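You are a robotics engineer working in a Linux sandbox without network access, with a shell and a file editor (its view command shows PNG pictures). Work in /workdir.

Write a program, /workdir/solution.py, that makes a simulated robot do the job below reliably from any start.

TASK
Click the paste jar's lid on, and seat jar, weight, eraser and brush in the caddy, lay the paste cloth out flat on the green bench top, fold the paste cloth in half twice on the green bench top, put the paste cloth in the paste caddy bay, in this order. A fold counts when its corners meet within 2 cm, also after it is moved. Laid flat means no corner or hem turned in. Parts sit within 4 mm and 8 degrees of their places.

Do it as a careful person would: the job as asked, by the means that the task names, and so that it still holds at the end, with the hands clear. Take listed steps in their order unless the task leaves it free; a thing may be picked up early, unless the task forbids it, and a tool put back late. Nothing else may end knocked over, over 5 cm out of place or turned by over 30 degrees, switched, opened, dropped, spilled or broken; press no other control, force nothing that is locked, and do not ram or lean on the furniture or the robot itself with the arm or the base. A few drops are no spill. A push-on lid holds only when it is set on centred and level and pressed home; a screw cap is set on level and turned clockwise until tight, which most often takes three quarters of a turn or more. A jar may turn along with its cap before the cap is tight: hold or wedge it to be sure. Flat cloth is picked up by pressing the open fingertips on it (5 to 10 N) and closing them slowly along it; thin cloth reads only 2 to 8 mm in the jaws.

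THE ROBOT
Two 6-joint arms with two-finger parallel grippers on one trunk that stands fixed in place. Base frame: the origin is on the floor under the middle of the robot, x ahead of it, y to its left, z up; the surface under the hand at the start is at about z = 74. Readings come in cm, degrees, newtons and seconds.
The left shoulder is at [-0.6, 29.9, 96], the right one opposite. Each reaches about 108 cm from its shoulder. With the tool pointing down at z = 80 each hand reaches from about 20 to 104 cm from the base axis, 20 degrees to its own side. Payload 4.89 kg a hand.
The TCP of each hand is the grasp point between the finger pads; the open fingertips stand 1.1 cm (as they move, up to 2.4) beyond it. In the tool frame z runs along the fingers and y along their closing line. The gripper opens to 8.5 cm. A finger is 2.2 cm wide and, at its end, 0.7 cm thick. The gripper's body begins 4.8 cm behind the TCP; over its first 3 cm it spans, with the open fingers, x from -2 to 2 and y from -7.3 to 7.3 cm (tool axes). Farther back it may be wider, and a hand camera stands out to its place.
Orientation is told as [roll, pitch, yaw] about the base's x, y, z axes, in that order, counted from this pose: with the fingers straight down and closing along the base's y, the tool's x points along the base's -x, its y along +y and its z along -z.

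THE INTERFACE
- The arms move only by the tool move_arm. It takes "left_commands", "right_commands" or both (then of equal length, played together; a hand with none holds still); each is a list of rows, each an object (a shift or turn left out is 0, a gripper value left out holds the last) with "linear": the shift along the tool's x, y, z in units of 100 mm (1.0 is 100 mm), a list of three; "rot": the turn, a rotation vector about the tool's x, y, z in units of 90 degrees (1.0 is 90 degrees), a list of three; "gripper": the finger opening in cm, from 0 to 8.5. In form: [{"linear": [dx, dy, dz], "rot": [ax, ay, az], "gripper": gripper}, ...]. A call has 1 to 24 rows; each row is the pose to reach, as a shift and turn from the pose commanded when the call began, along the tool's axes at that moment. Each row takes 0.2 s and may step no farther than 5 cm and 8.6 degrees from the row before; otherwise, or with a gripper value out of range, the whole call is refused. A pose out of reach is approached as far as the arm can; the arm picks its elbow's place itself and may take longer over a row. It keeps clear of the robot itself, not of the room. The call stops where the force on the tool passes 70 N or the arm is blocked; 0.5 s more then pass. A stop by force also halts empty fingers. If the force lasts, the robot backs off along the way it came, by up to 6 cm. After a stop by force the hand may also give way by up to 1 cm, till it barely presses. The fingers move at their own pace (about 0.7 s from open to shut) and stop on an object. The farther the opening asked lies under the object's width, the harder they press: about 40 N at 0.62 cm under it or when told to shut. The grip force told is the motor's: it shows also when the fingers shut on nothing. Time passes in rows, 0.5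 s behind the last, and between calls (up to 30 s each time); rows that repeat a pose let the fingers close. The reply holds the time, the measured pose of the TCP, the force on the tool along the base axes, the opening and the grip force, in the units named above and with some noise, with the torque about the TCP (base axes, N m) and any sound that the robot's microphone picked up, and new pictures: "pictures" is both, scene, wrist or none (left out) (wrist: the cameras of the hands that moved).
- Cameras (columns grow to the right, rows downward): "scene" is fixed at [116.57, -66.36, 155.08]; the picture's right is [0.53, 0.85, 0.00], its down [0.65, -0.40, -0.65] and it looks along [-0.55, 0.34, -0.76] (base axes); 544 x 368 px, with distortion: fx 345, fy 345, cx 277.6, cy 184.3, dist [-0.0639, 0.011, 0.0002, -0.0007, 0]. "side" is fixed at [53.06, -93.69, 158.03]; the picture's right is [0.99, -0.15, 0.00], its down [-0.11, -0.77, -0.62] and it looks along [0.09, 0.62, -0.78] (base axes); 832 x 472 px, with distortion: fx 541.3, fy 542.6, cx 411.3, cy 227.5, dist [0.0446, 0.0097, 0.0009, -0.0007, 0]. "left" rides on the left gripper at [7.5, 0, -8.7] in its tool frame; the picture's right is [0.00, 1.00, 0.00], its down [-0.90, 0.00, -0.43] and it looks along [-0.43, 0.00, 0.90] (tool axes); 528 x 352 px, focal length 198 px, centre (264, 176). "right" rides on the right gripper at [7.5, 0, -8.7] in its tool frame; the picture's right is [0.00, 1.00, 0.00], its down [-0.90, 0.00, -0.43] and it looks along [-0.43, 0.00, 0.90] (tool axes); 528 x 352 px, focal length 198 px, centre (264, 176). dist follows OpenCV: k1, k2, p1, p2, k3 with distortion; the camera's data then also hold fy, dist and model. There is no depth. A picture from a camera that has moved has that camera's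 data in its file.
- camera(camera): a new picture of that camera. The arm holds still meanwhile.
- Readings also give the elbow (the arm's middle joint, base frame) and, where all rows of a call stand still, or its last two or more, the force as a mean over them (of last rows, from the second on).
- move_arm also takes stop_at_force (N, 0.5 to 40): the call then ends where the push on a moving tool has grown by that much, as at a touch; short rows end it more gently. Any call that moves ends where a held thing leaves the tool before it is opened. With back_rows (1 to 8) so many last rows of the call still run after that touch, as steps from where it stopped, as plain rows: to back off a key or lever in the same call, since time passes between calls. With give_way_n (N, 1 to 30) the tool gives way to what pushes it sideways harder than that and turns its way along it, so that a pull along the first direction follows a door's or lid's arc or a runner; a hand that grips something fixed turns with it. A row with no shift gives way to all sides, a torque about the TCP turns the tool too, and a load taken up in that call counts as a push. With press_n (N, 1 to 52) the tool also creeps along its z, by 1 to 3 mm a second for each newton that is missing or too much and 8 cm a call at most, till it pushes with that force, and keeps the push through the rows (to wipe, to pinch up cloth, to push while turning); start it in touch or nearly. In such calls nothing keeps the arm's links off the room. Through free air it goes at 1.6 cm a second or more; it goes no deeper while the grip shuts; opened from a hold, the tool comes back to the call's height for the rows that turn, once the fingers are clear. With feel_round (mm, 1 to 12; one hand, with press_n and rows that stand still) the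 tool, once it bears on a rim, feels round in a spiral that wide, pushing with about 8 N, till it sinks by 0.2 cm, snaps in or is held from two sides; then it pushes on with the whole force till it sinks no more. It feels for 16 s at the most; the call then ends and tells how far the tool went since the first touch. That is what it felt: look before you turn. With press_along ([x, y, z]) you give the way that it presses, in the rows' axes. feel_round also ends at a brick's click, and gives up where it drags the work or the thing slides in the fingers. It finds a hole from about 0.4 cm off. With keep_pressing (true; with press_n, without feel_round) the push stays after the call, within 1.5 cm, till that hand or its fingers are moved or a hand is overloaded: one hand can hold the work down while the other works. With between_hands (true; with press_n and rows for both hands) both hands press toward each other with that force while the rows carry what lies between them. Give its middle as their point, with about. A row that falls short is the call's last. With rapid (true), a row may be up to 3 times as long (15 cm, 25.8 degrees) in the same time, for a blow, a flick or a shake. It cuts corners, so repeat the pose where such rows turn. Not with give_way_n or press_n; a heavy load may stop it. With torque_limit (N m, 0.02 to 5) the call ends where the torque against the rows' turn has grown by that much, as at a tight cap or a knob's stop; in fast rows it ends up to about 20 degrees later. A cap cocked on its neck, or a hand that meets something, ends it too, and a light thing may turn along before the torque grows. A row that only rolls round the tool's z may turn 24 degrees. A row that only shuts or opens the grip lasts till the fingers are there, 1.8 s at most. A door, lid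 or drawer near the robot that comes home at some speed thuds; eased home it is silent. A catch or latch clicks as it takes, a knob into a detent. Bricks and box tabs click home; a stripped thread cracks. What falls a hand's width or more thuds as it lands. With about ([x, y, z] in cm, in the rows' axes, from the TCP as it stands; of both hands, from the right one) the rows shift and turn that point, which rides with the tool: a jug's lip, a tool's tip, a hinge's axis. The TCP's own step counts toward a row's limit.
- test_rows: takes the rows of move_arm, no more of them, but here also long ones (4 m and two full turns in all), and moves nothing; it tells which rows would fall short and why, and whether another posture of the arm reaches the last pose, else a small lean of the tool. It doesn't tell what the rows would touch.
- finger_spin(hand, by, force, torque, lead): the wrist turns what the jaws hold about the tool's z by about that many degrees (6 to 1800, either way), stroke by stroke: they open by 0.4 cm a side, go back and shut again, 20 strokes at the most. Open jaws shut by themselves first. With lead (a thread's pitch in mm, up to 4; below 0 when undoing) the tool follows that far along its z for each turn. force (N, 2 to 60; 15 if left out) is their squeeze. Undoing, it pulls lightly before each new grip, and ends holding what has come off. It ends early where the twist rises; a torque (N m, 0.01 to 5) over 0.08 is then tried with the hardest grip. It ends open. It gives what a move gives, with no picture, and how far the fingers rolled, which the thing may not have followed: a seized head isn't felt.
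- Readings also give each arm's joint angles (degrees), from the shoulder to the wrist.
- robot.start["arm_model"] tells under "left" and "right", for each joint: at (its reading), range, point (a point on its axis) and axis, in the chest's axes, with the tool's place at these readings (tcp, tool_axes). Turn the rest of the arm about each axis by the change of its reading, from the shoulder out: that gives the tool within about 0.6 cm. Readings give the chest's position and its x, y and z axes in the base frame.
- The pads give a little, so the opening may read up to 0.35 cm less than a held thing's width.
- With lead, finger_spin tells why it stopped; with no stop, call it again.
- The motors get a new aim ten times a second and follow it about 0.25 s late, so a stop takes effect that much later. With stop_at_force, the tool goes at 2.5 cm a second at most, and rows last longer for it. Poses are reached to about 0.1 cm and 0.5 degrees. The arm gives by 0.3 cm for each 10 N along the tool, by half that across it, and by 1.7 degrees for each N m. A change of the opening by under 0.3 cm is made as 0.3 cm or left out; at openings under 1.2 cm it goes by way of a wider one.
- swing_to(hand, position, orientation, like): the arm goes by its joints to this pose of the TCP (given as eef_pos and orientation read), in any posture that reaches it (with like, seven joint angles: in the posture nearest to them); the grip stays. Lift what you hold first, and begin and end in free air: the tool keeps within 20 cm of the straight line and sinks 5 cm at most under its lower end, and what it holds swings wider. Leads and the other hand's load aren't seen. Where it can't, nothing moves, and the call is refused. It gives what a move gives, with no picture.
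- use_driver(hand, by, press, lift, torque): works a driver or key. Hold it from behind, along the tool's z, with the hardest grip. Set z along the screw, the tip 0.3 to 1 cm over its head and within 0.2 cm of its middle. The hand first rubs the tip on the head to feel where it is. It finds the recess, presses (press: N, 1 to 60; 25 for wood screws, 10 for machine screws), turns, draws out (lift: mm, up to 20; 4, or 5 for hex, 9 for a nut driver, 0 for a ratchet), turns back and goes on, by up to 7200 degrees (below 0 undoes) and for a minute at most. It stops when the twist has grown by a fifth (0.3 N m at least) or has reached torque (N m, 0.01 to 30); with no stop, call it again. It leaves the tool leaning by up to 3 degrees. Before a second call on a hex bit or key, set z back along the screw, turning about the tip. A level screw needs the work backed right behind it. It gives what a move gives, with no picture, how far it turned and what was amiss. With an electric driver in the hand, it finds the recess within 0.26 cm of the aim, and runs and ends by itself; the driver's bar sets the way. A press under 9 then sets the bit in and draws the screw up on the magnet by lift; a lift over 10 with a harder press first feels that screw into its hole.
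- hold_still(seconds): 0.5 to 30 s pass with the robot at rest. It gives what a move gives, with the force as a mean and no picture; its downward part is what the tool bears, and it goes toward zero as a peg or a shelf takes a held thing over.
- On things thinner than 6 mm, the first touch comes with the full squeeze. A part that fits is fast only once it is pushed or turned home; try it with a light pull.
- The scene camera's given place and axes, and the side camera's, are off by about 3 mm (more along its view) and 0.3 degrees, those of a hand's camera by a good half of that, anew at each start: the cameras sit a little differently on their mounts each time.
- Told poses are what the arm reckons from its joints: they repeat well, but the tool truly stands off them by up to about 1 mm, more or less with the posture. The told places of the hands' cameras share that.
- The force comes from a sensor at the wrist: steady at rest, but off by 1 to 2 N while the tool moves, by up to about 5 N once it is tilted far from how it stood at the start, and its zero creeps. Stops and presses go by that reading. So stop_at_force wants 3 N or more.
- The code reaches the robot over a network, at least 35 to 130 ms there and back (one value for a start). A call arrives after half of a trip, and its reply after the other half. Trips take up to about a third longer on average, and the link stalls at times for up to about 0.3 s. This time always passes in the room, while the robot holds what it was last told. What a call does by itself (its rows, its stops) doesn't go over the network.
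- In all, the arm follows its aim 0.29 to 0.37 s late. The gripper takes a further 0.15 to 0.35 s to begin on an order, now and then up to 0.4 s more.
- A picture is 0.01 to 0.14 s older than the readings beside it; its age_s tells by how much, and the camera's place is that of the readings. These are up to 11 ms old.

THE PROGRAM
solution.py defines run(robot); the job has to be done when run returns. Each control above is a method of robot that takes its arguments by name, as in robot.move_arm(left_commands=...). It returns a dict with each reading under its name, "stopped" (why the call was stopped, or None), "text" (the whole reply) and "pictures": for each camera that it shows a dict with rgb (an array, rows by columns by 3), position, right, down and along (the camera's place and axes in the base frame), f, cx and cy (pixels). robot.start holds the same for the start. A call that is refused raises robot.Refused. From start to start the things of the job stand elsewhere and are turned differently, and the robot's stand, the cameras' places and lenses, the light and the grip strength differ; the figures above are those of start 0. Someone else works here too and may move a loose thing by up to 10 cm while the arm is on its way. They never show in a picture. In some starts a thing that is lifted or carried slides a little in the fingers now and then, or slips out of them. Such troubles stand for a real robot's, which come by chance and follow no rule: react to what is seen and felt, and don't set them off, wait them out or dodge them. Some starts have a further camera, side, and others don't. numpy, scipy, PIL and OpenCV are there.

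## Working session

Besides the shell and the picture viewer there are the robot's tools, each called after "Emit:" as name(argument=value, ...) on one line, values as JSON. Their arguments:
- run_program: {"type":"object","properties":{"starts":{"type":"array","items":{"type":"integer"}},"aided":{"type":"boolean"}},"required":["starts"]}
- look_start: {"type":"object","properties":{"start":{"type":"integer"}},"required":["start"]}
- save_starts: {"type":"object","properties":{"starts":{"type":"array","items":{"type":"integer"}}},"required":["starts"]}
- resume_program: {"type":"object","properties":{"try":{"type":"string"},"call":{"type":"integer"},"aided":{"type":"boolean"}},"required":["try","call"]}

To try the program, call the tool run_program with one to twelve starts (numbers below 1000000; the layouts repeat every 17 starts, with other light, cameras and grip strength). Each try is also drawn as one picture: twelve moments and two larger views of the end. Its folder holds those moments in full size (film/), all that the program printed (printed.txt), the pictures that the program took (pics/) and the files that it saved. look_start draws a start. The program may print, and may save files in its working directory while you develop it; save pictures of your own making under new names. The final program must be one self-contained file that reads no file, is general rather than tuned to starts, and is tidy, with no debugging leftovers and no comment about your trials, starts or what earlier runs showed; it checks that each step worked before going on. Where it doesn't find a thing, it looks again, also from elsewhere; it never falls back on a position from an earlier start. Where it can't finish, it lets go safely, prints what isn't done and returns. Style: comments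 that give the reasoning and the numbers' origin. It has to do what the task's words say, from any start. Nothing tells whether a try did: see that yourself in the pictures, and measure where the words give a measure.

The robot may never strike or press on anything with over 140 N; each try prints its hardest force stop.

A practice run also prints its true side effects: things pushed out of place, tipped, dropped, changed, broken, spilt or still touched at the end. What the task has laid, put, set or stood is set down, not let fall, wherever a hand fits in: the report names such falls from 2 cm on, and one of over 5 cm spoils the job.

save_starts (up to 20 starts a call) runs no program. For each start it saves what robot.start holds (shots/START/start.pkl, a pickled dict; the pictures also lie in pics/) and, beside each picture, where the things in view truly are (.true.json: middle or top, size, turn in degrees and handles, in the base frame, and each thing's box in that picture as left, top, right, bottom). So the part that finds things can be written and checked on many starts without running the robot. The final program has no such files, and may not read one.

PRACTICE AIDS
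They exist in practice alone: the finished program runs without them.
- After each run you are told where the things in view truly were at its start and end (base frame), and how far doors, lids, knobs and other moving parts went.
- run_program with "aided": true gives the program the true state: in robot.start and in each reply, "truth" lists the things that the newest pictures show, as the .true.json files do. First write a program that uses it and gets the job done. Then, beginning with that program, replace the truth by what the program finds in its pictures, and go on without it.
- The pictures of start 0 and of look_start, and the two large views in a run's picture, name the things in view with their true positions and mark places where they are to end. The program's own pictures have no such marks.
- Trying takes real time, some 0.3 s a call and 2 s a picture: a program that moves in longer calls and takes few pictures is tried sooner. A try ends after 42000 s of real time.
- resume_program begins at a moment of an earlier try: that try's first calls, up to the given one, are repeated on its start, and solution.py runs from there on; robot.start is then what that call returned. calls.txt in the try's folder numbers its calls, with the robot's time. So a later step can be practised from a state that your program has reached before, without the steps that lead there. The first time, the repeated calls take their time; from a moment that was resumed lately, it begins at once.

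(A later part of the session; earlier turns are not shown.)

```bash
cd /workdir && cat dev/src/d_things.py
```

```text
# ---------------------------------------------------------------- the things

# All sizes are measured from close pictures. The caddy's origin is the middle of its bay;
# its pockets lie in a row on the bay's right, and the brush's forks beyond them.
BAY_WALL = box((-10.6, 10.6), (-10.4, 10.4), 2.8)
CADDY = np.concatenate([
    BAY_WALL, box((-10, 10), (-9.8, 9.8), 2.8),
    box((-10.6, 10.6), (-20.7, 10.4), 0, foot=True, step=1),
    *[line(a, b, z) for z, y0, y1 in ((2.0, -17.5, -10.4), (0.8, -20.7, -17.5))
      for a, b in (((-10.6, y1), (-10.6, y0)), ((-10.6, y0), (10.6, y0)), ((10.6, y0), (10.6, y1)))],
    ring(2.6, 2.0, centre=(6.8, -13.97)), ring(2.08, 2.0, centre=(-7.16, -13.97)),
    box((-1.84, 1.3), (-16.05, -11.89), 2.0)])
TRAY = np.concatenate([box((-10, 10), (-11.3, 11.3), 1.8), box((-9.7, 9.7), (-11, 11), 1.8),
                       box((-10, 10), (-11.3, 11.3), 0, foot=True, step=1)])


def find_caddy(shot):
    """The caddy's pose and the share of its edges found. A wooden oblong of its size with
    other colours around it is a first guess; the edges decide."""
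    ahead = on_level(shot, np.array([shot["cx"], shot["cy"]]), BENCH).round()
    plan = Plan(shot, ahead - 80, ahead + 80, BENCH + 1.5, 1)
    red, blue, _ = tints_off_bench(plan.rgb, plan.seen)
    wood = np.float32(plan.seen & (red > 0.5 * np.percentile(red[plan.seen], 97)) & (blue > -0.35))
    grid, guesses = np.moveaxis(np.mgrid[-24:25, -24:25], 0, -1), []
    for turn in range(-90, 90, 4):
        outside = (np.abs(turned(grid, -turn)) - [10.6, 15.55]).max(-1)
        body, rim = outside < 0, (outside > 1) & (outside < 4)
        scores = cv2.filter2D(wood, -1, body / body.sum() - rim / rim.sum(), borderType=cv2.BORDER_CONSTANT)
        middle = plan.low + np.unravel_index(scores.argmax(), scores.shape)
        guesses.append((scores.max(), [*middle + turned([0, 5.15], turn), BENCH, turn]))
    guesses.sort(key=lambda guess: -guess[0])
    return max((fit(shot, CADDY, np.array(guess), 2.5, 4, rows=1000) for _, guess in guesses[:8:2]),
               key=lambda found: found[1])


def front_edge(shots, low, high, rows=1000):
    """The x at y = 0 and the turn of the bench's front edge, sought within a box: going inward,
    the picture turns green and light there. Medians pass over whatever hides a part of it."""
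    points = []
    for shot in shots:
        plan = Plan(shot, low, high, BENCH, 10, rows)
        red, _, light = tints(ndimage.gaussian_filter(plan.rgb, (2, 5, 0)))
        step = ndimage.gaussian_filter1d(light - 3 * red, 3, 0, order=1)
        step[~ndimage.binary_erosion(plan.seen, iterations=8)] = 0
        points += [(plan.x[column.argmax(), 0], y) for y, column in zip(plan.y[0, ::5], step.T[::5])
                   if column.max() > 0.01]
    if len(points) < 40:
        raise Trouble("the bench's front edge is not to be seen")
    slope, x = siegelslopes(*np.transpose(points))
    return x, -np.degrees(np.arctan(slope))


@dataclass(eq=False)
class Part:
    name: str
    shape: np.ndarray       # its edges, turned as it lies in the caddy, the origin at its foot
    height: float
    colour: Callable        # of its top, from the tints relative to the bench
    width: float = 0        # between the jaws
    tips: float = 0         # height of the fingertips over its foot, clear of the pocket's rim
    seat: tuple = ()        # where its foot belongs in the caddy
    turns: tuple = ()       # the turns at which it looks the same; none if it is round
    tinted: np.ndarray = None   # the edges of what has that colour, where not all of it does
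    toppled: bool = False
    asked: float = 0        # the opening asked of the jaws that hold it
    pale: bool = False      # whether its top burns out to white before the bench does


def is_blue(red, blue, light):
    """Where blue is at the sensor's limit, the lack of red has to tell."""
    return (blue > 0.3 + np.clip(red, -0.15, 0)) & (red < 0.25)


LID = Part("lid", np.concatenate([ring(2.6, 1.15), ring(2.6, 0, foot=True)]), 1.2, is_blue, 5.2, 0.2)
OPEN_JAR = Part("jar", np.concatenate([ring(2.4, 4.8), ring(2.5, 0.1, foot=True)]), 4.8,
                lambda red, blue, light: (abs(red - 0.24) < 0.15) & (abs(blue - 0.1) < 0.2) & (light > -0.2),
                pale=True)
JAR = Part("jar", np.concatenate([ring(2.6, 5.25), ring(2.5, 0.1, foot=True)]), 5.3, is_blue,
           5.2, 3.1, (6.8, -13.97, 0.8))
WEIGHT = Part("weight", np.concatenate([ring(2, 2.3), ring(1.05, 4.3)[::2], ring(2, 0.05, foot=True)]), 4.3,
              lambda red, blue, light: (blue < -0.3) & (red > 0.2), 4.0, 1.4, (-7.16, -13.97, 0.8))
ERASER = Part("eraser", np.concatenate([box((-1.5, 1.5), (-2, 2), z, z < 1, 0.3) for z in (2.75, 0.05)]), 2.8,
              lambda red, blue, light: (red > 0.1) & (blue > -0.03) & (light > -0.8),
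              4.0, 1.5, (-0.27, -13.97, 0.8), (0, 180), pale=True)
# The red handle reaches from -8.5 to 3 cm; ferrule and bristles point toward the jar. It is
# six-sided and held across its edges, so it gets half the squeeze: the full one can roll it.
BRUSH = Part("brush", np.concatenate([*[line((-8.5, y), (3, y), 0.65) for y in (-0.7, 0.7)],
                                      *[line((x, -0.6), (x, 0.6), 0.8, step=0.15) for x in (-8.5, 3, 5.5, 8.5)]]),
             1.3, lambda red, blue, light: (red > 0.45) & (blue > -0.08) & (light < red - 0.55),
             1.5, 0.2, (0, -19.1, 2.2), (0,), asked=1.2)
JAR.tinted, BRUSH.tinted = np.concatenate([ring(2.6, 5.25), ring(2.6, 4.1)]), BRUSH.shape[BRUSH.shape[:, 0] <= 3]
SEATED = (JAR, WEIGHT, ERASER, BRUSH)


def on_its_side(part, grip):
    """A round part that lies with its top toward +x. Its origin is under the height grip."""
    def tipped(shape):
        return None if shape is None else shape[:, 2::-1] * [1, 1, -1] + [-grip, 0, part.width / 2]

    return replace(part, shape=tipped(part.shape), tinted=tipped(part.tinted), height=part.width,
                   tips=part.width / 2 - 0.9, turns=(0,), toppled=True)


TOPPLED = {JAR: [on_its_side(JAR, 2.6)], WEIGHT: [on_its_side(WEIGHT, 1.3)]}
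TOPPLED_ERASER = replace(ERASER, height=3.0, toppled=True)


def brush_slip(shot, spine):
    """How far the held brush has shifted along itself, by where its handle shows between the
    fingers. spine gives the points of its top at distances from its middle, as they should be."""
    marks, slips = np.arange(-12, 12, 0.2), np.arange(-10, 10, 0.2)
    pixels = project(shot, spine(marks))
    red = BRUSH.colour(*sample(np.dstack(tints_off_bench(shot["rgb"] + 1.0)), pixels).T)
    handle = np.abs(marks - slips[:, None] + 2.75) < 5.75
    return slips[((red != handle) & (pixels[:, 1] > 0)).sum(1).argmin()]


FOUND = 0.4     # a part with clear bench all round scores about 0.8


class Sight:
    """A hand's picture, sorted by colour into the green bench and the things on it. In glare,
    where green is at the sensor's limit, the bench loses its tint; where red is too, it can't
    be told from a pale thing."""

    def __init__(self, shot):
        self.shot, rgb = shot, shot["rgb"][:FINGER_ROW] + 1.0
        red, green, _ = np.moveaxis(ndimage.gaussian_filter(rgb, (0.8, 0.8, 0)), -1, 0)
        self.glare, self.white = green > 250, np.minimum(red, green) > 250
        self.tints = tints_off_bench(rgb)
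        self.things = ((self.tints[0] > 0.12) | (np.abs(self.tints[1]) > 0.25)) & ~self.glare

    def colour(self, part):
        return np.where(self.glare, self.white & part.pale, part.colour(*self.tints))

    def outline_of(self, shape, pose):
        return cv2.convexHull(np.int32(project(self.shot, placed(shape, pose)).clip(-500, 1000)))

    def body(self, shape, pose):
        return cv2.fillConvexPoly(np.zeros(self.things.shape, np.uint8), self.outline_of(shape, pose), 1)

    def shows(self, part, pose):
        """Whether the part's colour fills a good share of its outline at this pose."""
        body = self.body(part.shape, pose) > 0
        return body.any() and self.colour(part)[body].mean() > 0.3

    def match(self, part, pose):
        """Shifts the part's outline by up to 2 cm to where it is filled with a thing of the right
        colour and has bench around it. Returns a score from 0 to 1 and the pose."""
        body, colour = self.body(part.shape, pose), self.colour(part)
        if body.sum() < 0.9 * cv2.contourArea(self.outline_of(part.shape, pose)) or not body.any():
            return 0, pose
        rim = cv2.dilate(body, np.ones((9, 9), np.uint8)) - body
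        left, top, width, height = cv2.boundingRect(rim | body)
        reach = round(2 * self.shot["f"] / norm(self.shot["position"] - pose[:3]))

        def mean(image, mask):
            window = np.pad(image, reach, "edge")[top:top + height + 2 * reach, left:left + width + 2 * reach]
            mask = np.float32(mask[top:top + height, left:left + width])
            return cv2.matchTemplate(np.float32(window), mask / max(mask.sum(), 1), cv2.TM_CCORR)

        tinted = body if part.tinted is None else self.body(part.tinted, pose)
        filled = np.maximum(self.things | colour, 0.9 * self.white)
        crowded = self.things + (1 if part.pale else 0.25) * self.white
        scores = (mean(filled, body) ** 2 - mean(crowded, rim)) * np.minimum(mean(colour, tinted) / 0.45, 1)
        if part is BRUSH:
            # So that it isn't seen end for end, the red must lie in the handle and not in the head.
            red = mean(colour, tinted) - mean(colour, body > tinted)
            scores -= 0.7 * (red.max() - red) + 0.25 * (1 - mean(filled, body > tinted))
        middle = pose[:3] + [0, 0, part.height / 2]
        shift = np.array(np.unravel_index(scores.argmax(), scores.shape)[::-1]) - reach
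        moved = on_level(self.shot, project(self.shot, middle) + shift, middle[2])
        return scores.max(), np.array([*moved, *pose[2:]])

    def guesses(self, part):
        """Poses that would explain the patches of a part's colour on the bench's front half."""
        labels, _ = ndimage.label(ndimage.binary_erosion(self.colour(part)))
        for label in np.flatnonzero(np.bincount(labels.ravel())[1:] > 15) + 1:
            spot = on_level(self.shot, np.argwhere(labels == label)[:, ::-1] + 0.5, BENCH + 0.7 * part.height)
            spread, ways = np.linalg.eigh(np.cov(spot.T))
            centre, way = spot.mean(0), ways[:, 1]
            if spread[1] > 25 or not (-1 < centre[0] < 40 and -70 < centre[1] < 20):
                continue
            turns = range(0, 360 // len(part.turns), 10) if part.turns else [0]
            offset = (0, 0) if part.tinted is None else part.tinted[:, :2].mean(0)
            for turn in (bearing(way), bearing(-way)) if part is BRUSH else turns:
                yield np.array([*(centre - turned(offset, turn)), BENCH, turn])

    def find(self, part, near=None):
        """A score from 0 to 1 and the pose, fitted to the edges, of a part on the bench."""
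        matches = [self.match(part, guess) for guess in (self.guesses(part) if near is None else [near])]
        score, pose = max(matches, key=lambda match: match[0], default=(0, None))
        if score < FOUND or part.toppled:
            return score, pose
        return score, settle(Edges(self.shot), part.shape, self.match(part, pose)[1], 10 if part.turns else 0)[0]

    def on_caddy(self, part, caddy, others):
        """The places that a part covers somewhere on the caddy: the largest patch of its colour
        that is neither wood nor one of the others, (part, pose). None if its size is wrong."""
        room = cv2.dilate(self.body(CADDY, caddy + [0, 0, 1, 0]), np.ones((9, 9), np.uint8)) > 0
        for other, pose in others:
            room &= cv2.dilate(self.body(other.shape, pose), np.ones((7, 7), np.uint8)) == 0
        red, blue, _ = (tint - np.median(tint[room]) for tint in self.tints)
        patch = largest(ndimage.binary_opening(room & part.colour(*self.tints) & (np.hypot(red, blue) > 0.22)))
        patch &= 0.1 < patch.sum() / max(1, self.body(part.shape, caddy - [0, 5, 0, 0]).sum()) < 2
        return on_level(self.shot, np.argwhere(patch)[:, ::-1] + 0.5, BENCH + 0.8 + 0.7 * part.height)

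    def clutter(self, part, pose):
        """Places around a part where something else is on the bench."""
        own = cv2.dilate(self.body(part.shape, pose), np.ones((9, 9), np.uint8))
        others = ndimage.binary_opening(self.things) & (own == 0)
        places = on_level(self.shot, np.argwhere(others)[::3, ::-1] + 0.5, BENCH + 1.5)
        return places[places[:, 0] > 1.5]
```

```bash
cd /workdir && cat dev/src/d_parts.py
```

```text
# ---------------------------------------------------------------- the parts

CARRY = 87      # TCP height at which the foot of the held jar passes over all that stands about


@dataclass
class Hold:
    """How a part sits in the jaws."""
    part: Part
    yaw: float      # of the tool, from the part's own turn
    lean: float     # about the closing line, and kept throughout so that the part stays upright
    width: float
    turn: float     # how the part is to be turned at its goal
    slip: float = 0     # how far the part has shifted along its x in the jaws

    def on(self, pose):
        """The tool's pose for a pose of the part. The pads' point 0.6 cm behind the tips is on the
        part's axis, and their lower corner, 1.1 cm aside, is at the height part.tips."""
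        yaw = pose[3] + self.yaw
        axes = tool(yaw, self.lean * unit(yaw))
        height = self.part.tips + 1.1 * abs(axes[2, 0]) - 0.6 * axes[2, 2]
        return pose[:3] + at(-self.slip * unit(pose[3]), height) - (tip_length(self.width) - 0.6) * axes[:, 2], axes

    def finger_room(self, pose, clutter):
        """The least distance from the opened fingers, 2.5 cm out with their links, to clutter."""
        off = np.abs(turned(clutter - pose[:2], -pose[3] - self.yaw)) - [1.1, self.width / 2 + 2.5]
        return np.linalg.norm(np.maximum(off, 0), axis=1).min(initial=9)


class PartsWork:
    """Closing the jar and seating the parts, with the hand whose shoulder is nearer."""

    def __init__(self, rig, caddy):
        self.rig, self.caddy = rig, caddy
        self.hand = rig.nearer(self.seat_of(JAR))
        self.held = None        # the hold on the part in the jaws
        self.origin = None      # where on the bench that part was found
        self.handled = set()    # the parts that have been in the jaws, and so may have fallen

    def seat_of(self, part):
        return np.array([*placed(np.array([part.seat]), self.caddy)[0], self.caddy[3]])

    def look(self, pose, distance, axes=None):
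        return self.rig.look(self.hand, pose[:3] + [0, 0, 1.5], distance, axes, None if self.held else 8.5)

    # -- finding

    def seek(self, *postures):
        """Looks along the bench's front, then from over the part until two looks agree. Returns
        the posture that fits best, its pose and the last view."""
        def best(sight):
            return max(((*sight.find(part), part, sight) for part in postures), key=lambda found: found[0])

        self.rig.tag='seek_'+postures[0].name  #D
        for yaw in (0, 50, -50):
            views = (best(Sight(self.look(np.array([12, y, BENCH]), 36, tool(yaw)))) for y in (-8, -36))
            score, pose, part, sight = max(views, key=lambda view: view[0])
            for _ in range(3):
                if score < FOUND:
                    break
                self.rig.tag='over_'+part.name  #D
                before = pose
                score, pose, part, sight = best(Sight(self.look(pose, 28)))
                if len(postures)>1: log('postures',[round(sight.find(p)[0],2) for p in postures],self.rig.offset(part.name))  #D
                if score >= FOUND and norm(pose[:2] - before[:2]) < 1.2:
                    return part, pose, sight
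            log('seek again',part.name,round(score,2))  #D
        raise Trouble(f"the {part.name} was not found")

    def measure(self, part, pose, axes):
        """A last, close look, with the tool turned as it will be at the part: what error the
        camera has left is then the same at the part and at its goal."""
        self.rig.tag='close_'+part.name  #D
        score, seen = Sight(self.look(pose, 27 if part is BRUSH else 20, axes)).find(part, pose)
        self.rig.err(part.name,seen,score)  #D
        if score < FOUND or norm(seen[:2] - pose[:2]) > 1:
            raise Trouble(f"the {part.name} has been moved")
        return seen

    def measure_caddy(self, part, axes):
        self.rig.tag='caddy_'+part.name  #D
        for _ in range(3):
            shot = self.look(self.seat_of(part), 21, axes)
            if part is BRUSH:
                self.check_brush(shot)
            pose, share = fit(shot, CADDY, self.caddy, 1.2, 3)
            self.rig.err('caddy',pose,share)  #D
            if share > 0.5:
                self.caddy = pose
                return
            self.caddy = find_caddy(self.look(self.caddy, 45))[0]
        raise Trouble("the caddy was not found again")

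    def check_brush(self, shot):
        """The jaws centre the other parts, but the brush can be held anywhere along its handle."""
        point, axes = self.held.on(np.zeros(4))
        here, now = self.rig.pose(self.hand)
        slip = brush_slip(shot, lambda x: here + (np.outer(x, [1, 0, 0]) + [0, 0, BRUSH.height] - point) @ axes @ now.T)
        log('slip',round(slip,1))  #D
        self.held.slip += slip
        if abs(slip) > 1.2:
            raise Trouble("the brush is not held by its middle")

    # -- handling

    def choose_hold(self, part, pose, goal, clutter):
        """The hold with the least lean that reaches both places, given room for the fingers. The
        eraser may be taken by its narrow sides too, though that is tight between its neighbours."""
        rig, hand, options = self.rig, self.hand, []
        grips = [(yaw, part.width, 0) for yaw in range(0, 360, 180 if part.turns else 15)]
        grips += [(yaw, 3.0, 12) for yaw in (90, 270) if part is ERASER]
        for yaw, width, cost in grips:
            for turn in part.turns or [rig.outward(hand, goal) - goal[3] - yaw]:
                for lean in range(-30, 31, 3):
                    hold = Hold(part, yaw, lean, width, turn)
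                    ends = [hold.on(pose + [0, 0, 4, 0]), hold.on(goal + [0, 0, 4, turn])]
                    rolls = [abs(rig.roll(hand, *end)) for end in ends]
                    if max(rolls) < 168 and all(rig.stretch(hand, *end) < rig.SPAN for end in ends):
                        options.append((cost + abs(lean) + 0.03 * sum(rolls) + 4 * rig.window_excess(hand, *ends[0])
                                        + 25 * max(0, 1 - hold.finger_room(pose, clutter)), hold))
        if not options:
            raise Trouble(f"the {part.name} is out of reach")
        return min(options, key=lambda option: option[0])[1]

    def over(self, hold, pose, by):
        """Goes across at the carrying height, and down to a little over a pose of the part."""
        rig, hand = self.rig, self.hand
        point, axes = hold.on(pose)
        across = [rig.within_reach(hand, at(p, CARRY), a) for p, a in (rig.pose(hand), (point, axes))]
        rig.go(hand, *across, (point + [0, 0, max(by, 4)], axes), (point + [0, 0, by], axes),
               grip=None if self.held else hold.width + 1.6)

    def grasp(self, hold, pose):
        rig, hand, part = self.rig, self.hand, hold.part
        self.over(hold, pose, part.height - part.tips + 0.7)
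        rig.go(hand, hold.on(pose), step=1.5, stop_at_force=8)
        if norm(rig.pose(hand)[0] - hold.on(pose)[0]) > 0.4:
            raise Trouble(f"something is in the way at the {part.name}")
        rig.grip(hand, part.asked)
        log('took',part.name,rig.width(hand),'hold',round(hold.yaw+pose[3]),hold.lean,round(hold.turn))  #D
        if abs(rig.width(hand) - hold.width) > 0.45 or rig.width(hand) < part.asked + 0.05:
            raise Trouble(f"the {part.name} was missed")

    def take(self, hold, pose):
        self.grasp(hold, pose)
        self.held = hold
        self.handled.add(hold.part)
        self.rig.shift(self.hand, [0, 0, 4], step=2)

    def pick(self, part, goal):
        _, pose, sight = self.recover(part) if part in self.handled else self.seek(part)
        hold = self.choose_hold(part, pose, goal, sight.clutter(part, pose))
        self.origin = self.measure(part, pose, hold.on(pose)[1])
        self.take(hold, self.origin)
        return hold

    def lower(self, hold, goal, rim=1.2, tries=10):
        """Lowers the part till it bears, and tells whether it is at the goal's height. The pockets
        leave under 1 mm, so it may land on their rim: the torque then shows on which side, and
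        it is tried 1 mm to the other. Sliding it there would drag the caddy along. At any other
        height it has slid or cocked in the jaws."""
        rig, hand = self.rig, self.hand
        point, axes = hold.on(goal)
        to_foot = goal[:3] - point
        self.over(hold, goal, 1.7)
        for _ in range(tries):
            free = rig.load(hand)
            rig.go(hand, (point - [0, 0, 0.1], axes), step=0.3, stop_at_force=4)
            log('  down',round(rig.pose(hand)[0][2] - point[2],2),(rig.load(hand)-free)[0].round(1),rig.offset(hold.part.name))  #D
            if rig.pose(hand)[0][2] - point[2] < 0.15:
                return True     # without a press, which could roll the brush's six-sided handle
            for _ in range(3):      # grazing the pocket's wall also ends that move
                rig.press(hand, 7)
                if (rig.load(hand) - free)[0, 2] > 3:
                    break
            high = rig.pose(hand)[0][2] - point[2]
            force, torque = rig.load(hand) - free
            torque -= np.cross(to_foot, force)
            side = np.array([-torque[1], torque[0]])
            log('  touch',round(high,2),force.round(1),(side/max(force[2],1)).round(1),rig.offset(hold.part.name))  #D
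            if abs(high - rim) > 0.2:
                return high < 0.5
            point[:2] -= 0.1 * side / max(norm(side), 1e-6)
            rig.go(hand, (rig.pose(hand)[0] + [0, 0, 0.5], axes), (point + [0, 0, high + 0.5], axes))
        return False

    def release(self):
        """Opens by no more than the neighbours in the caddy allow, and goes straight up."""
        rig, hand = self.rig, self.hand
        rig.grip(hand, min(8.5, max(rig.width(hand), self.held.width if self.held else 0) + 0.9))
        self.held = None
        rig.rise(hand, 5)

    def put_back(self):
        """Sets down, by touch, whatever is still held where it was taken from. Jaws that have
        only just lost a part are given the time to shut."""
        rig, hand = self.rig, self.hand
        if self.held:
            rig.grip(hand, self.held.part.asked)
            if rig.width(hand) > max(0.5, self.held.part.asked + 0.05):
                self.over(self.held, self.origin, 2.5)
                rig.go(hand, self.held.on(self.origin - [0, 0, 1, 0]), step=0.4, stop_at_force=4)
        self.release()

    # -- after a fall

    def in_pocket(self, part):
        """Whether a part that has left the jaws is home all the same: it shows in its place, and
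        the shut fingertips feel its top as low as it should be. On the rim it is 1.2 cm higher."""
        rig, hand, goal = self.rig, self.hand, self.seat_of(part)
        self.rig.tag='pocket_'+part.name  #D
        if not Sight(self.look(goal, 27)).shows(part, goal):
            return False
        point, axes = rig.level_jaws(hand, goal[:3] + [0, 0, part.height], rig.outward(hand, goal), 0)
        rig.travel(hand, point + [0, 0, 3], axes, CARRY, grip=0)
        rig.shift(hand, [0, 0, -3.6], step=0.4, stop_at_force=4)
        high = rig.pose(hand)[0][2] - point[2]
        log('  pocket',part.name,round(high,2),yaw_and_lean(axes)[1].round(),rig.offset(part.name))  #D
        rig.rise(hand, 5)
        return abs(high) < 0.25

    def fetch_from_caddy(self, part):
        """If the part lies on the caddy, in whatever way, lifts it back to where it was taken from.
        The jaws close across it where it is as wide as it should be and they have room."""
        rig, hand, spot = self.rig, self.hand, self.caddy[:2] - [0, 5]
        others = [(other, self.seat_of(other)) for other in SEATED if other in self.handled - {part}]
        self.rig.tag='fetch_'+part.name  #D
        for distance in (44, 25):
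            patch = Sight(self.look(at(spot, BENCH), distance)).on_caddy(part, self.caddy, others)
            if not len(patch):
                return
            spot = patch.mean(0)
        clutter = np.concatenate([placed(BAY_WALL, self.caddy), *[placed(other.shape, pose) for other, pose in others]])

        def flaw(yaw):
            room = Hold(part, yaw, 0, part.width, 0).finger_room(np.array([*spot, 0, 0]), clutter[:, :2])
            return abs(np.ptp(patch @ unit(yaw + 90)) - part.width) - min(room, 1)

        yaw, opening = rig.facing(hand, spot, min(range(0, 180, 10), key=flaw)), part.width + 2.5
        point, axes = rig.reaching(hand, at(spot, BENCH + 8.5), yaw, offset=[0, 0, tip_length(opening)])
        rig.travel(hand, point, axes, CARRY, grip=opening)
        rig.shift(hand, [0, 0, -8.5], step=1, stop_at_force=5)
        rig.shift(hand, [0, 0, tip_length(part.width) - tip_length(opening) + 0.3])
        rig.grip(hand, 0)
        rig.st(hand,'fetch %s'%spot.round(1))  #D
        if 0.8 < rig.width(hand) < np.hypot(part.width, part.height):
            rig.travel(hand, point + at(self.origin[:2] - spot, -1), axes, CARRY + 2, step=3)
            rig.shift(hand, [0, 0, -8], step=0.6, stop_at_force=4)
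        self.release()

    def eraser_on_its_side(self, pose, clutter):
        """Its depth of 3 cm and its height of 2.8 look alike, so the jaws feel which of them lies
        across. The pads give by about 0.12 cm."""
        across = pose + [0, 0, 0, 90]
        self.grasp(self.choose_hold(replace(ERASER, width=3.0), across, across, clutter), across)
        width = self.rig.width(self.hand)
        self.release()
        return width < 2.78

    def stand_up(self, part, pose):
        """Takes a toppled part from above and tips it by some 75 degrees about the closing line. Set
        down so, it settles on its foot. That is done by the edge, where the camera hangs free."""
        rig, hand, near = self.rig, self.hand, np.clip(pose[1], -38, -15)
        clutter = Sight(self.look(at([8, near], BENCH), 36, tool(0))).clutter(part, pose)
        y = max(near + np.arange(-12, 13, 2),
                key=lambda y: np.abs(clutter[clutter[:, 0] < 13, 1] - y).min(initial=9) - abs(y - near) / 20)
        roll = rig.roll(hand, pose[:3], tool(pose[3]))
        holds = [Hold(part, np.clip(roll, -160, 160) - roll, lean, part.width, 0) for lean in range(-15, 16, 3)]
        self.origin = pose
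        self.take(min(holds, key=lambda hold: max(rig.SPAN, rig.stretch(hand, *hold.on(pose + [0, 0, 4, 0])))), pose)
        point, axes = slanted(at([8, y], BENCH + 5), 0, 0)
        rig.travel(hand, point, axes, CARRY + 2, step=3)
        rig.shift(hand, [0, 0, -4], step=0.5, stop_at_force=4)
        rig.st(hand,'stand_up')  #D
        rig.grip(hand, part.width + 1.6)
        self.held = None
        rig.shift(hand, [-3, 0, 7], step=2)

    def recover(self, part):
        """Like seek, for a part that may have fallen: it ends upright on the bench."""
        self.fetch_from_caddy(part)
        for _ in range(3):
            posture, pose, sight = self.seek(part, *TOPPLED.get(part, []))
            if part is ERASER and self.eraser_on_its_side(pose, sight.clutter(part, pose)):
                posture, pose[3] = TOPPLED_ERASER, self.rig.facing(self.hand, pose, pose[3])
            if not posture.toppled:
                return posture, pose, sight
            self.stand_up(posture, pose)
        raise Trouble(f"the {part.name} does not stand up")

    # -- the steps

    def close_jar(self):
        """The lid is home when it snaps. The pads slip on it at about 35 N, so a stiffer one gets
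        its last push from the shut fingertips. 4.05 cm is its lower rim's height on the jar."""
        rig, hand = self.rig, self.hand
        if rig.snapped:
            return
        jar = self.seek(OPEN_JAR)[1]
        hold = self.pick(LID, jar + [0, 0, 4.05, 0])
        for _ in range(3):
            jar = self.measure(OPEN_JAR, jar, hold.on(jar + [0, 0, 0, hold.turn])[1])
            goal = jar + [0, 0, 4.05, hold.turn]
            self.lower(hold, goal, OPEN_JAR.height - 4.05, 5)
            rig.press(hand, 30, 4)
            log('  pressed',round(rig.pose(hand)[0][2]-hold.on(goal)[0][2],2),rig.snapped)  #D
            self.release()
            if not rig.snapped:
                axes = hold.on(goal)[1]
                rig.go(hand, (at(jar, BENCH + JAR.height + 1) - tip_length(0) * axes[:, 2], axes), grip=0)
                rig.shift(hand, [0, 0, -1.5], step=0.4, stop_at_force=4)
                rig.press(hand, 50, 6)
                rig.st(hand,'  pushed')  #D
                rig.rise(hand, 5)
            if rig.snapped:
                return
            self.take(hold, goal)
        raise Trouble("the lid does not snap on")

    def seat(self, part):
        """The part goes along the free strip of the bench, 16 cm in: away from the edge, and not
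        over the tray and the cloth."""
        if part in self.handled - {BRUSH} and self.in_pocket(part):
            return
        rig, hold = self.rig, self.pick(part, self.seat_of(part))
        here, axes = rig.pose(self.hand)
        way = here[:2], (16, here[1]), (16, max(here[1], part.seat[1]))
        rig.go(self.hand, *[rig.within_reach(self.hand, at(place, CARRY), axes) for place in way])
        for _ in range(3):
            self.measure_caddy(part, hold.on(self.seat_of(part) + [0, 0, 0, hold.turn])[1])
            goal = self.seat_of(part) + [0, 0, 0, hold.turn]
            if not self.lower(hold, goal):
                break
            self.release()
            self.rig.tag='set_'+part.name  #D
            shot = self.look(goal, 27, hold.on(goal)[1])
            log('SET',part.name,self.rig.offset(part.name))  #D
            if not Sight(shot).shows(part, goal):
                break
            # The pockets fix the other parts' places, but the brush can lie anywhere along its forks.
            seen = fit(shot, part.shape, goal, 2)[0] if part is BRUSH else goal
            if part is BRUSH: self.rig.err('brush',seen,0)  #D
            if np.all(np.abs(turned(seen[:2] - goal[:2], -goal[3])) < [0.25, 0.5]):
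                return
            self.take(hold, seen)
        raise Trouble(f"the {part.name} did not go into its place")

    def displaced(self):
        """The parts that no longer show in their places."""
        self.rig.tag='final'  #D
        sight = Sight(self.look(self.seat_of(ERASER), 30))
        log('FINAL',*[(p.name,round(p.colour(*sight.tints)[sight.body(p.shape,self.seat_of(p))>0].mean(),2),self.rig.offset(p.name)) for p in SEATED])  #D
        return [part for part in SEATED if not sight.shows(part, self.seat_of(part))]
```

```bash
cd /workdir && cat dev/src/c_fit.py dev/src/f_run.py dev/src/x_dev.py; cat dev/fin.py
```

```text
# ---------------------------------------------------------------- fitting shapes to pictures

FINGER_ROW = 195    # in a hand's picture the fingertips begin just below this row


def line(a, b, z, foot=False, step=0.5):
    """Edge points as rows of x, y, z, the edge's direction, and whether it is at the foot."""
    a, b = np.array(a, float), np.array(b, float)
    count = max(3, round(norm(b - a) / step))
    return np.array([[*(a + (b - a) * (k + 1) / (count + 1)), z, *(b - a) / norm(b - a), foot] for k in range(count)])


def box(x, y, z, foot=False, step=0.5):
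    corners = [(x[0], y[0]), (x[1], y[0]), (x[1], y[1]), (x[0], y[1])]
    return np.concatenate([line(a, b, z, foot, step) for a, b in zip(corners, corners[1:] + corners[:1])])


def ring(radius, z, foot=False, centre=(0, 0)):
    return np.array([[*(centre + radius * unit(a)), z, *unit(a + 90), foot] for a in range(0, 360, 10)])


def placed(shape, pose):
    """The points of a shape whose origin is at pose: x, y, z and its turn about the vertical."""
    return shape[:, :3] @ spin(pose[3]).T + pose[:3]


def remounted(shot, error):
    """A picture's camera, shifted and turned along its own axes by six numbers (cm, degrees)."""
    axes = np.array([shot["right"], shot["down"], shot["along"]])
    right, down, along = Rotation.from_rotvec(error[3:], degrees=True).as_matrix().T @ axes
    return {**shot, "position": shot["position"] + error[:3] @ axes, "right": right, "down": down, "along": along}


class Edges:
    """The colour edges of a picture. Hue counts more than light, which shadows change too."""

    def __init__(self, shot, blur=0.9, rows=FINGER_ROW):
        self.shot, self.rows = shot, min(rows, len(shot["rgb"]) - 3)
        red, blue, light = tints(shot["rgb"].astype(np.float32) + 40)
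        smooth = cv2.GaussianBlur(np.dstack([light, 2 * red, 2 * blue]), (0, 0), blur)
        self.slopes = [np.float32(blur * slope) for slope in np.gradient(smooth, axis=(1, 0))]

    def visible(self, shape, pose):
        """The part of a shape that the picture can show, and the edges' normals in it."""
        points, along = placed(shape, pose), np.pad(turned(shape[:, 3:5], pose[3]), ((0, 0), (0, 1)))
        pixels = project(self.shot, points)
        facing = np.cross(self.shot["position"] - points, along)[:, 2] > 0
        keep = (facing | (shape[:, 5] == 0)) & np.all(
            (pixels > 3) & (pixels < [self.shot["rgb"].shape[1] - 3, self.rows]), 1)
        way = project(self.shot, points[keep] + 0.01 * along[keep]) - pixels[keep]
        return shape[keep], way[:, ::-1] * [1, -1] / np.linalg.norm(way, axis=1, keepdims=True)

    def strength(self, pixels, normals):
        """How sharply the colour changes across an edge at these pixels, and not along it."""
        at_pixels = np.float32(pixels - 0.5)
        du, dv = (cv2.remap(slope, at_pixels, None, cv2.INTER_LINEAR) for slope in self.slopes)
        u, v = normals[:, :1], normals[:, 1:]
        across, along = np.linalg.norm(du * u + dv * v, axis=-1), np.linalg.norm(dv * u - du * v, axis=-1)
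        return np.maximum(across - 0.6 * along, 0)

    def search(self, shape, pose, reach, swing, step):
        """The pose, within reach (cm) and swing (degrees), at which most edges are met."""
        size = np.linalg.norm(shape[:, :2], axis=1).mean()
        line_of = np.linspace(-reach, reach, 2 * round(reach / step) + 1)
        shifts = np.array([[x, y, 0] for x in line_of for y in line_of])
        best = 0.0, np.array(pose, float)
        for turn in np.linspace(-swing, swing, 2 * round(np.radians(swing) * size / step) + 1):
            trial = pose + np.array([0, 0, 0, turn])
            part, normals = self.visible(shape, trial)
            if len(part) > 12:
                found = self.strength(project(self.shot, placed(part, trial) + shifts[:, None]), normals)
                scores = (found / (found + 0.07)).mean(1)
                if scores.max() > best[0]:
                    best = scores.max(), trial + [*shifts[scores.argmax()], 0]
        return best[1]

    def matches(self, shape, pose, reach):
        """Pairs points of the shape with the sharpest edge within reach (pixels) across them."""
        part, normals = self.visible(shape, pose)
        if len(part) == 0:
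            return part, normals, normals, np.zeros(0)
        steps = np.arange(-reach, reach + 0.01, 0.25)
        pixels = project(self.shot, placed(part, pose))
        found = self.strength(pixels + steps[:, None, None] * normals, normals)
        found = ndimage.gaussian_filter1d(found, 1.5, 0, mode="nearest")
        peak, every = found.argmax(0), np.arange(len(part))
        inner = np.clip(peak, 1, len(steps) - 2)
        before, top, after = (found[inner + k, every] for k in (-1, 0, 1))
        offset = steps[inner] + 0.125 * np.clip((after - before) / (2 * top - before - after + 1e-9), -2, 2)
        return part, normals, pixels + offset[:, None] * normals, (peak == inner) * top / (top + 0.02)


def adjust(pairs, shots, pose, leeway, width):
    """Robust least squares over paired edge points. The unknowns are the pose and the camera's
    error (see remounted), each held to its first value within its leeway."""
    start = values = np.array([*pose, *np.zeros(6)])
    weights = np.concatenate([pair[3] for pair in pairs])

    def misses(v):
        return np.concatenate([((project(remounted(shot, v[4:]), placed(part, v[:4])) - target) * normals).sum(1)
                               for shot, (part, normals, target, _) in zip(shots, pairs)])

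    for width in (3 * width, width):
        # Pixels along one edge err alike, so each counts as known to 1.5 pixels only.
        trust = weights / np.hypot(1, misses(values) / width) / 1.5
        values = least_squares(lambda v: np.append(trust * misses(v), (v - start) / leeway),
                               values, x_scale=leeway, max_nfev=4).x
    found = (np.abs(misses(values)) < 1) & (weights > 0.4)
    return values[:4], found.sum() / max(len(found), 20), values[4:]


def settle(edges, shape, pose, swing, rise=0):
    """Draws a pose that is right to about two pixels onto the edges."""
    leeway = np.array([1, 1, rise, swing, *np.zeros(6)]) + 1e-4
    for width in (3, 2, 1.5):
        pose, share, _ = adjust([edges.matches(shape, pose, width)], [edges.shot], pose, leeway, 0.3 * width)
    return pose, share


def fit(shot, shape, pose, reach, swing=0, rise=0, rows=FINGER_ROW):
    """The pose of a shape near a guess, and the share of its edges that bear it out. It may lie
    within reach (cm) aside, swing (degrees) turned and rise (cm) higher or lower. The search
    steps by three pixels on a blurred picture, then by one."""
    pixel = norm(shot["position"] - pose[:3]) / shot["f"]
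    size = np.linalg.norm(shape[:, :2], axis=1).mean()
    coarse, sharp, fits = Edges(shot, 2.2, rows), Edges(shot, 0.9, rows), []
    for lift in np.linspace(-rise, rise, 2 * round(rise / 0.4) + 1):
        found = coarse.search(shape, pose + np.array([0, 0, lift, 0]), reach, swing, 3 * pixel)
        found = sharp.search(shape, found, 5 * pixel, min(swing, np.degrees(3 * pixel / size)), pixel)
        fits.append(settle(sharp, shape, found, swing, rise))
    return max(fits, key=lambda found: found[1])


def calibrate(shots, shape, pose):
    """A hand camera's error, from pictures of one shape taken with the wrist rolled differently.
    The leeways are the interface's figures for how differently a camera sits."""
    poses = [fit(shot, shape, pose, 2.5, 3, 0.8)[0] for shot in shots]
    error = np.zeros(6)
    for width in (2, 2, 1.5):
        pairs = [Edges(remounted(shot, error)).matches(shape, seen, width) for shot, seen in zip(shots, poses)]
        pose, share, error = adjust(pairs, shots, pose, np.array([2, 2, 1e-4, 5, 0.2, 0.2, 0.4, 0.2, 0.2, 0.2]), 0.6)
        poses = [pose] * len(shots)
    return pose, share, error


# ---------------------------------------------------------------- the job

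# The others are what numpy and OpenCV raise when a picture shows too little to measure.
FAULTS = (Trouble, ValueError, IndexError, cv2.error)


def first_views(rig):
    """Every camera as it stands, then the hands' cameras as the wrists turn on the spot."""
    yield from (camera for camera in ("scene", "side", "left", "right") if camera in rig.robot.start["pictures"])
    for roll, hand in itertools.product((-45, 45, -90, 90), OTHER):
        point = rig.pose(hand)[0]
        rig.go(hand, (point, tool(rig.heading(hand, point) + roll)))
        yield hand


def survey(rig):
    """Finds the caddy and sets the working frame: x runs inward from the bench's front edge, y
    to the left from the bay's middle. Returns the caddy's pose in it. A wrong fit finds a third
    of the edges at the most."""
    for camera in first_views(rig):
        caddy, share = find_caddy(rig.picture(camera))
        if share > 0.5:
            rig.reframe(caddy, caddy[3])
            x, turn = front_edge([rig.picture("scene")], (-45, -60), (-15, 10))
            rig.reframe([x, 0], turn)
            return np.array([-x, 0, BENCH, -turn])
    raise Trouble("the caddy was not found")


def calibrate_hand(rig, parts):
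    """A hand's camera sits up to 3 mm off, more than the pockets allow. The caddy's known shape
    shows its error; the edge is then measured again from close by."""
    rig.tag='cal'  #D
    hand, target = parts.hand, parts.seat_of(ERASER)[:3] + [0, 0, 1]
    rig.park(OTHER[hand])
    shots = [rig.look(hand, target, 21, tool(rig.outward(hand, target) + roll)) for roll in (-70, 0, 70)]
    caddy, share, error = calibrate(shots, CADDY, parts.caddy)
    rig.err('caddy',caddy,share); log('cam',hand,error.round(2))  #D
    if share > 0.65:
        parts.caddy, rig.camera_errors[hand] = caddy, error
    rig.tag='edge'  #D
    shots = [rig.look(parts.hand, at([6, y], BENCH), 30, tool(0)) for y in (-15, -50)]
    x, turn = front_edge(shots, (-3, -75), (3, 10), FINGER_ROW)
    rig.reframe([x, 0], turn)
    parts.caddy = np.array([*turned(parts.caddy[:2] - [x, 0], -turn), BENCH, parts.caddy[3] - turn])
    rig.frame_err()  #D


def persist(step, tidy, tries=6):
    """Does a step; when it goes wrong, tidies up and starts it afresh."""
    for left in reversed(range(tries)):
        try:
            return step()
        except FAULTS:
            import sys; log('TROUBLE',repr(sys.exception()))  #D
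            with suppress(*FAULTS):
                tidy()
            if not left:
                raise


def work(rig, parts, to_do):
    """The job's steps in their order. Each is struck off the list once it has been checked."""
    calibrate_hand(rig, parts)
    persist(parts.close_jar, parts.put_back)
    to_do.pop(0)
    for part in SEATED:
        persist(lambda: parts.seat(part), parts.put_back)
        to_do.pop(0)

    cloth = ClothWork(rig, parts.hand, parts.caddy)
    to_do.append("put the tray back")
    try:
        persist(cloth.make_room, cloth.put_down)
        persist(cloth.fold_and_stow, cloth.put_down, 10)
        to_do.pop(0)
    finally:
        persist(cloth.return_tray, cloth.put_down)
        to_do.pop()

    for part in parts.displaced():
        to_do.append(f"seat the {part.name} again")
        persist(lambda: parts.seat(part), parts.put_back)
        to_do.pop()


def run(robot):
    rig = Rig(robot)
    rig = Dev(robot)  #D
    to_do = ["click the lid on", *(f"seat the {part.name}" for part in SEATED),
             "lay the cloth out, fold it twice and put it in the bay"]
    try:
        parts = PartsWork(rig, survey(rig))
        try:
            work(rig, parts, to_do)
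        finally:
            for hand in OTHER:
                rig.park(hand)
    except FAULTS as trouble:
        log('ABORT',trouble)  #D
        print(f"Stopped: {trouble}. Not done: {'; '.join(to_do) or 'take the hands away'}.")
    except Exception:  #D
        import traceback; log(traceback.format_exc())  #D
    rig.finish()  #D
import glob,os,re,pickle,json,time
np.set_printoptions(legacy='1.25',suppress=True)
LIMIT=1400
LOG=open('log.txt','w')
def log(*a): print(*a,file=LOG,flush=True)
def startno():
    m=re.search(r'start(\d+)',os.getcwd()); return int(m.group(1)) if m else None
NAMES={'lid':'jar lid','jar':'paste jar','weight':'brass weight','eraser':'eraser','brush':'paste brush','caddy':'paste caddy bay','tray':'drip tray'}
class Dev(Rig):
    """logs only: nothing of the truth reaches the program"""
    def __init__(s,robot):
        super().__init__(robot); s.truth={}; s.n=0; s.tag='v'; s.ncall=0; s.tr(robot.start); s.t0=time.time()
    def tr(s,o):
        for t in o.get('truth') or []: s.truth[t['name']]=t
    def call(s,c,**a):
        if s.last['time']>LIMIT: raise RuntimeError('dev time limit')
        o=super().call(c,**a); s.tr(o); s.ncall+=1
        if o.get('stopped') and 'stop_at_force' not in a: log('  STOP',o['time'],o['stopped'][:100])
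        for l in o.get('text','').split('\n'):
            if 'short' in l or 'heard' in l: log('  NOTE',o['time'],l[:170])
        return o
    def where(s,n):
        t=s.truth.get(NAMES[n])
        return None if t is None else np.array([*s.local(t.get('centre',t.get('top'))),t['yaw']+90-bearing(s.axes[:,0])])
    def err(s,n,pose,q):
        w=s.where(n)
        log('saw',n,'q%.2f'%q,*([] if w is None else [(pose-w)[:2].round(2),round(wrap(pose[3]-w[3],180),1) if n in('caddy','tray','eraser','brush') else '']))
    def offset(s,n):
        w,c=s.where(n),s.where('caddy'); P={'jar':JAR,'weight':WEIGHT,'eraser':ERASER,'brush':BRUSH}.get(n)
        if w is None or c is None: return ''
        if P is None: return (w-s.where('jar'))[:3].round(1)
        return '%s z%s tilt%s'%((turned(w[:2]-c[:2],-c[3])-P.seat[:2]).round(2),s.truth[NAMES[n]]['foot_top_z'][0],s.truth[NAMES[n]]['tilt'])
    def frame_err(s):
        t=s.truth.get('green bench top')
        if t: log('frame',(s.local(t['top'])[:2]-[40,-49.1]).round(2),round(wrap(t['yaw']+90-bearing(s.axes[:,0])),2),s.shoulder('left')[:2].round(),s.shoulder('right')[:2].round())
    def corners(s): return s.local(s.truth['paste cloth']['own_corners'])
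    def picture(s,c):
        p=dict(super().picture(c)); s.n+=1; q=dict(p); q['truth']=json.loads(json.dumps(s.truth)); q['frame']=(s.origin,bearing(s.axes[:,0])); q['hand']=(c,s.pose(c),s.width(c)) if c in OTHER else None
        if 'paste cloth' in s.truth: q['corners']=s.corners(); q['open']=s.truth['paste cloth']['lies_open']
        pickle.dump(q,open('p%03d_%s.pkl'%(s.n,s.tag),'wb')); return p
    def cam(s,c,tag):
        old,s.tag=s.tag,tag; p=s.picture(c); s.tag=old; return p
    def note(s,tag): s.cam('right',tag); s.cl(tag)
    def st(s,h,tag=''):
        l=s.last; p,R=s.pose(h); y,le=yaw_and_lean(R); log(tag,'t',l['time'],h,p.round(1),round(y),le.round(),'F',l[h+'_contact_force'],'w',l[h+'_grip_width'])
    def cl(s,tag=''):
        if 'paste cloth' not in s.truth: return log(tag)
        log(tag,'|',str((s.corners()-[0,0,74]).round(1).tolist()).replace(', ',' '),s.truth['paste cloth']['lies_open'],round(s.truth['paste cloth']['top_z']-74,1))
    def report(s,tag):
        if 'paste cloth' not in s.truth: return log(tag)
        C=s.corners(); c=C[:,:2].mean(0); log(tag,'|',round(max(norm(p-q) for p in C for q in C),1),c.round(1),str((C-at(c,74)).round(1).tolist()).replace(', ',' '),s.truth['paste cloth']['lies_open'])
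    def finish(s):
        global LIMIT; LIMIT=1e9; s.cam('scene','end'); log('END',s.last['time'],'calls',s.ncall,'real',round(time.time()-s.t0))


"""load the final build's names and pictures of unaided runs"""
import json,glob,cv2,numpy as np
_src=''.join(open('/workdir/dev/src/%s.py'%f).read() for f in 'a_geom b_rig c_view c_fit d_things d_parts e_cloth'.split())
exec('\n'.join(l for l in _src.split('\n') if not l.endswith('#D')))
def frame_of(bay,turn):
    A=spin(turn+90); return at(bay,0)-32*A[:,0],A
def load(f,fr):
    s=json.load(open(f[:-3]+'json')); o,A=fr
    s['rgb']=cv2.imread(f)[...,::-1].copy(); s['position']=(np.array(s['position'])-o)@A
    for k in('right','down','along'): s[k]=np.array(s[k])@A
    return s
def loc(p,fr): return (at(p,0)-fr[0])@fr[1]
```

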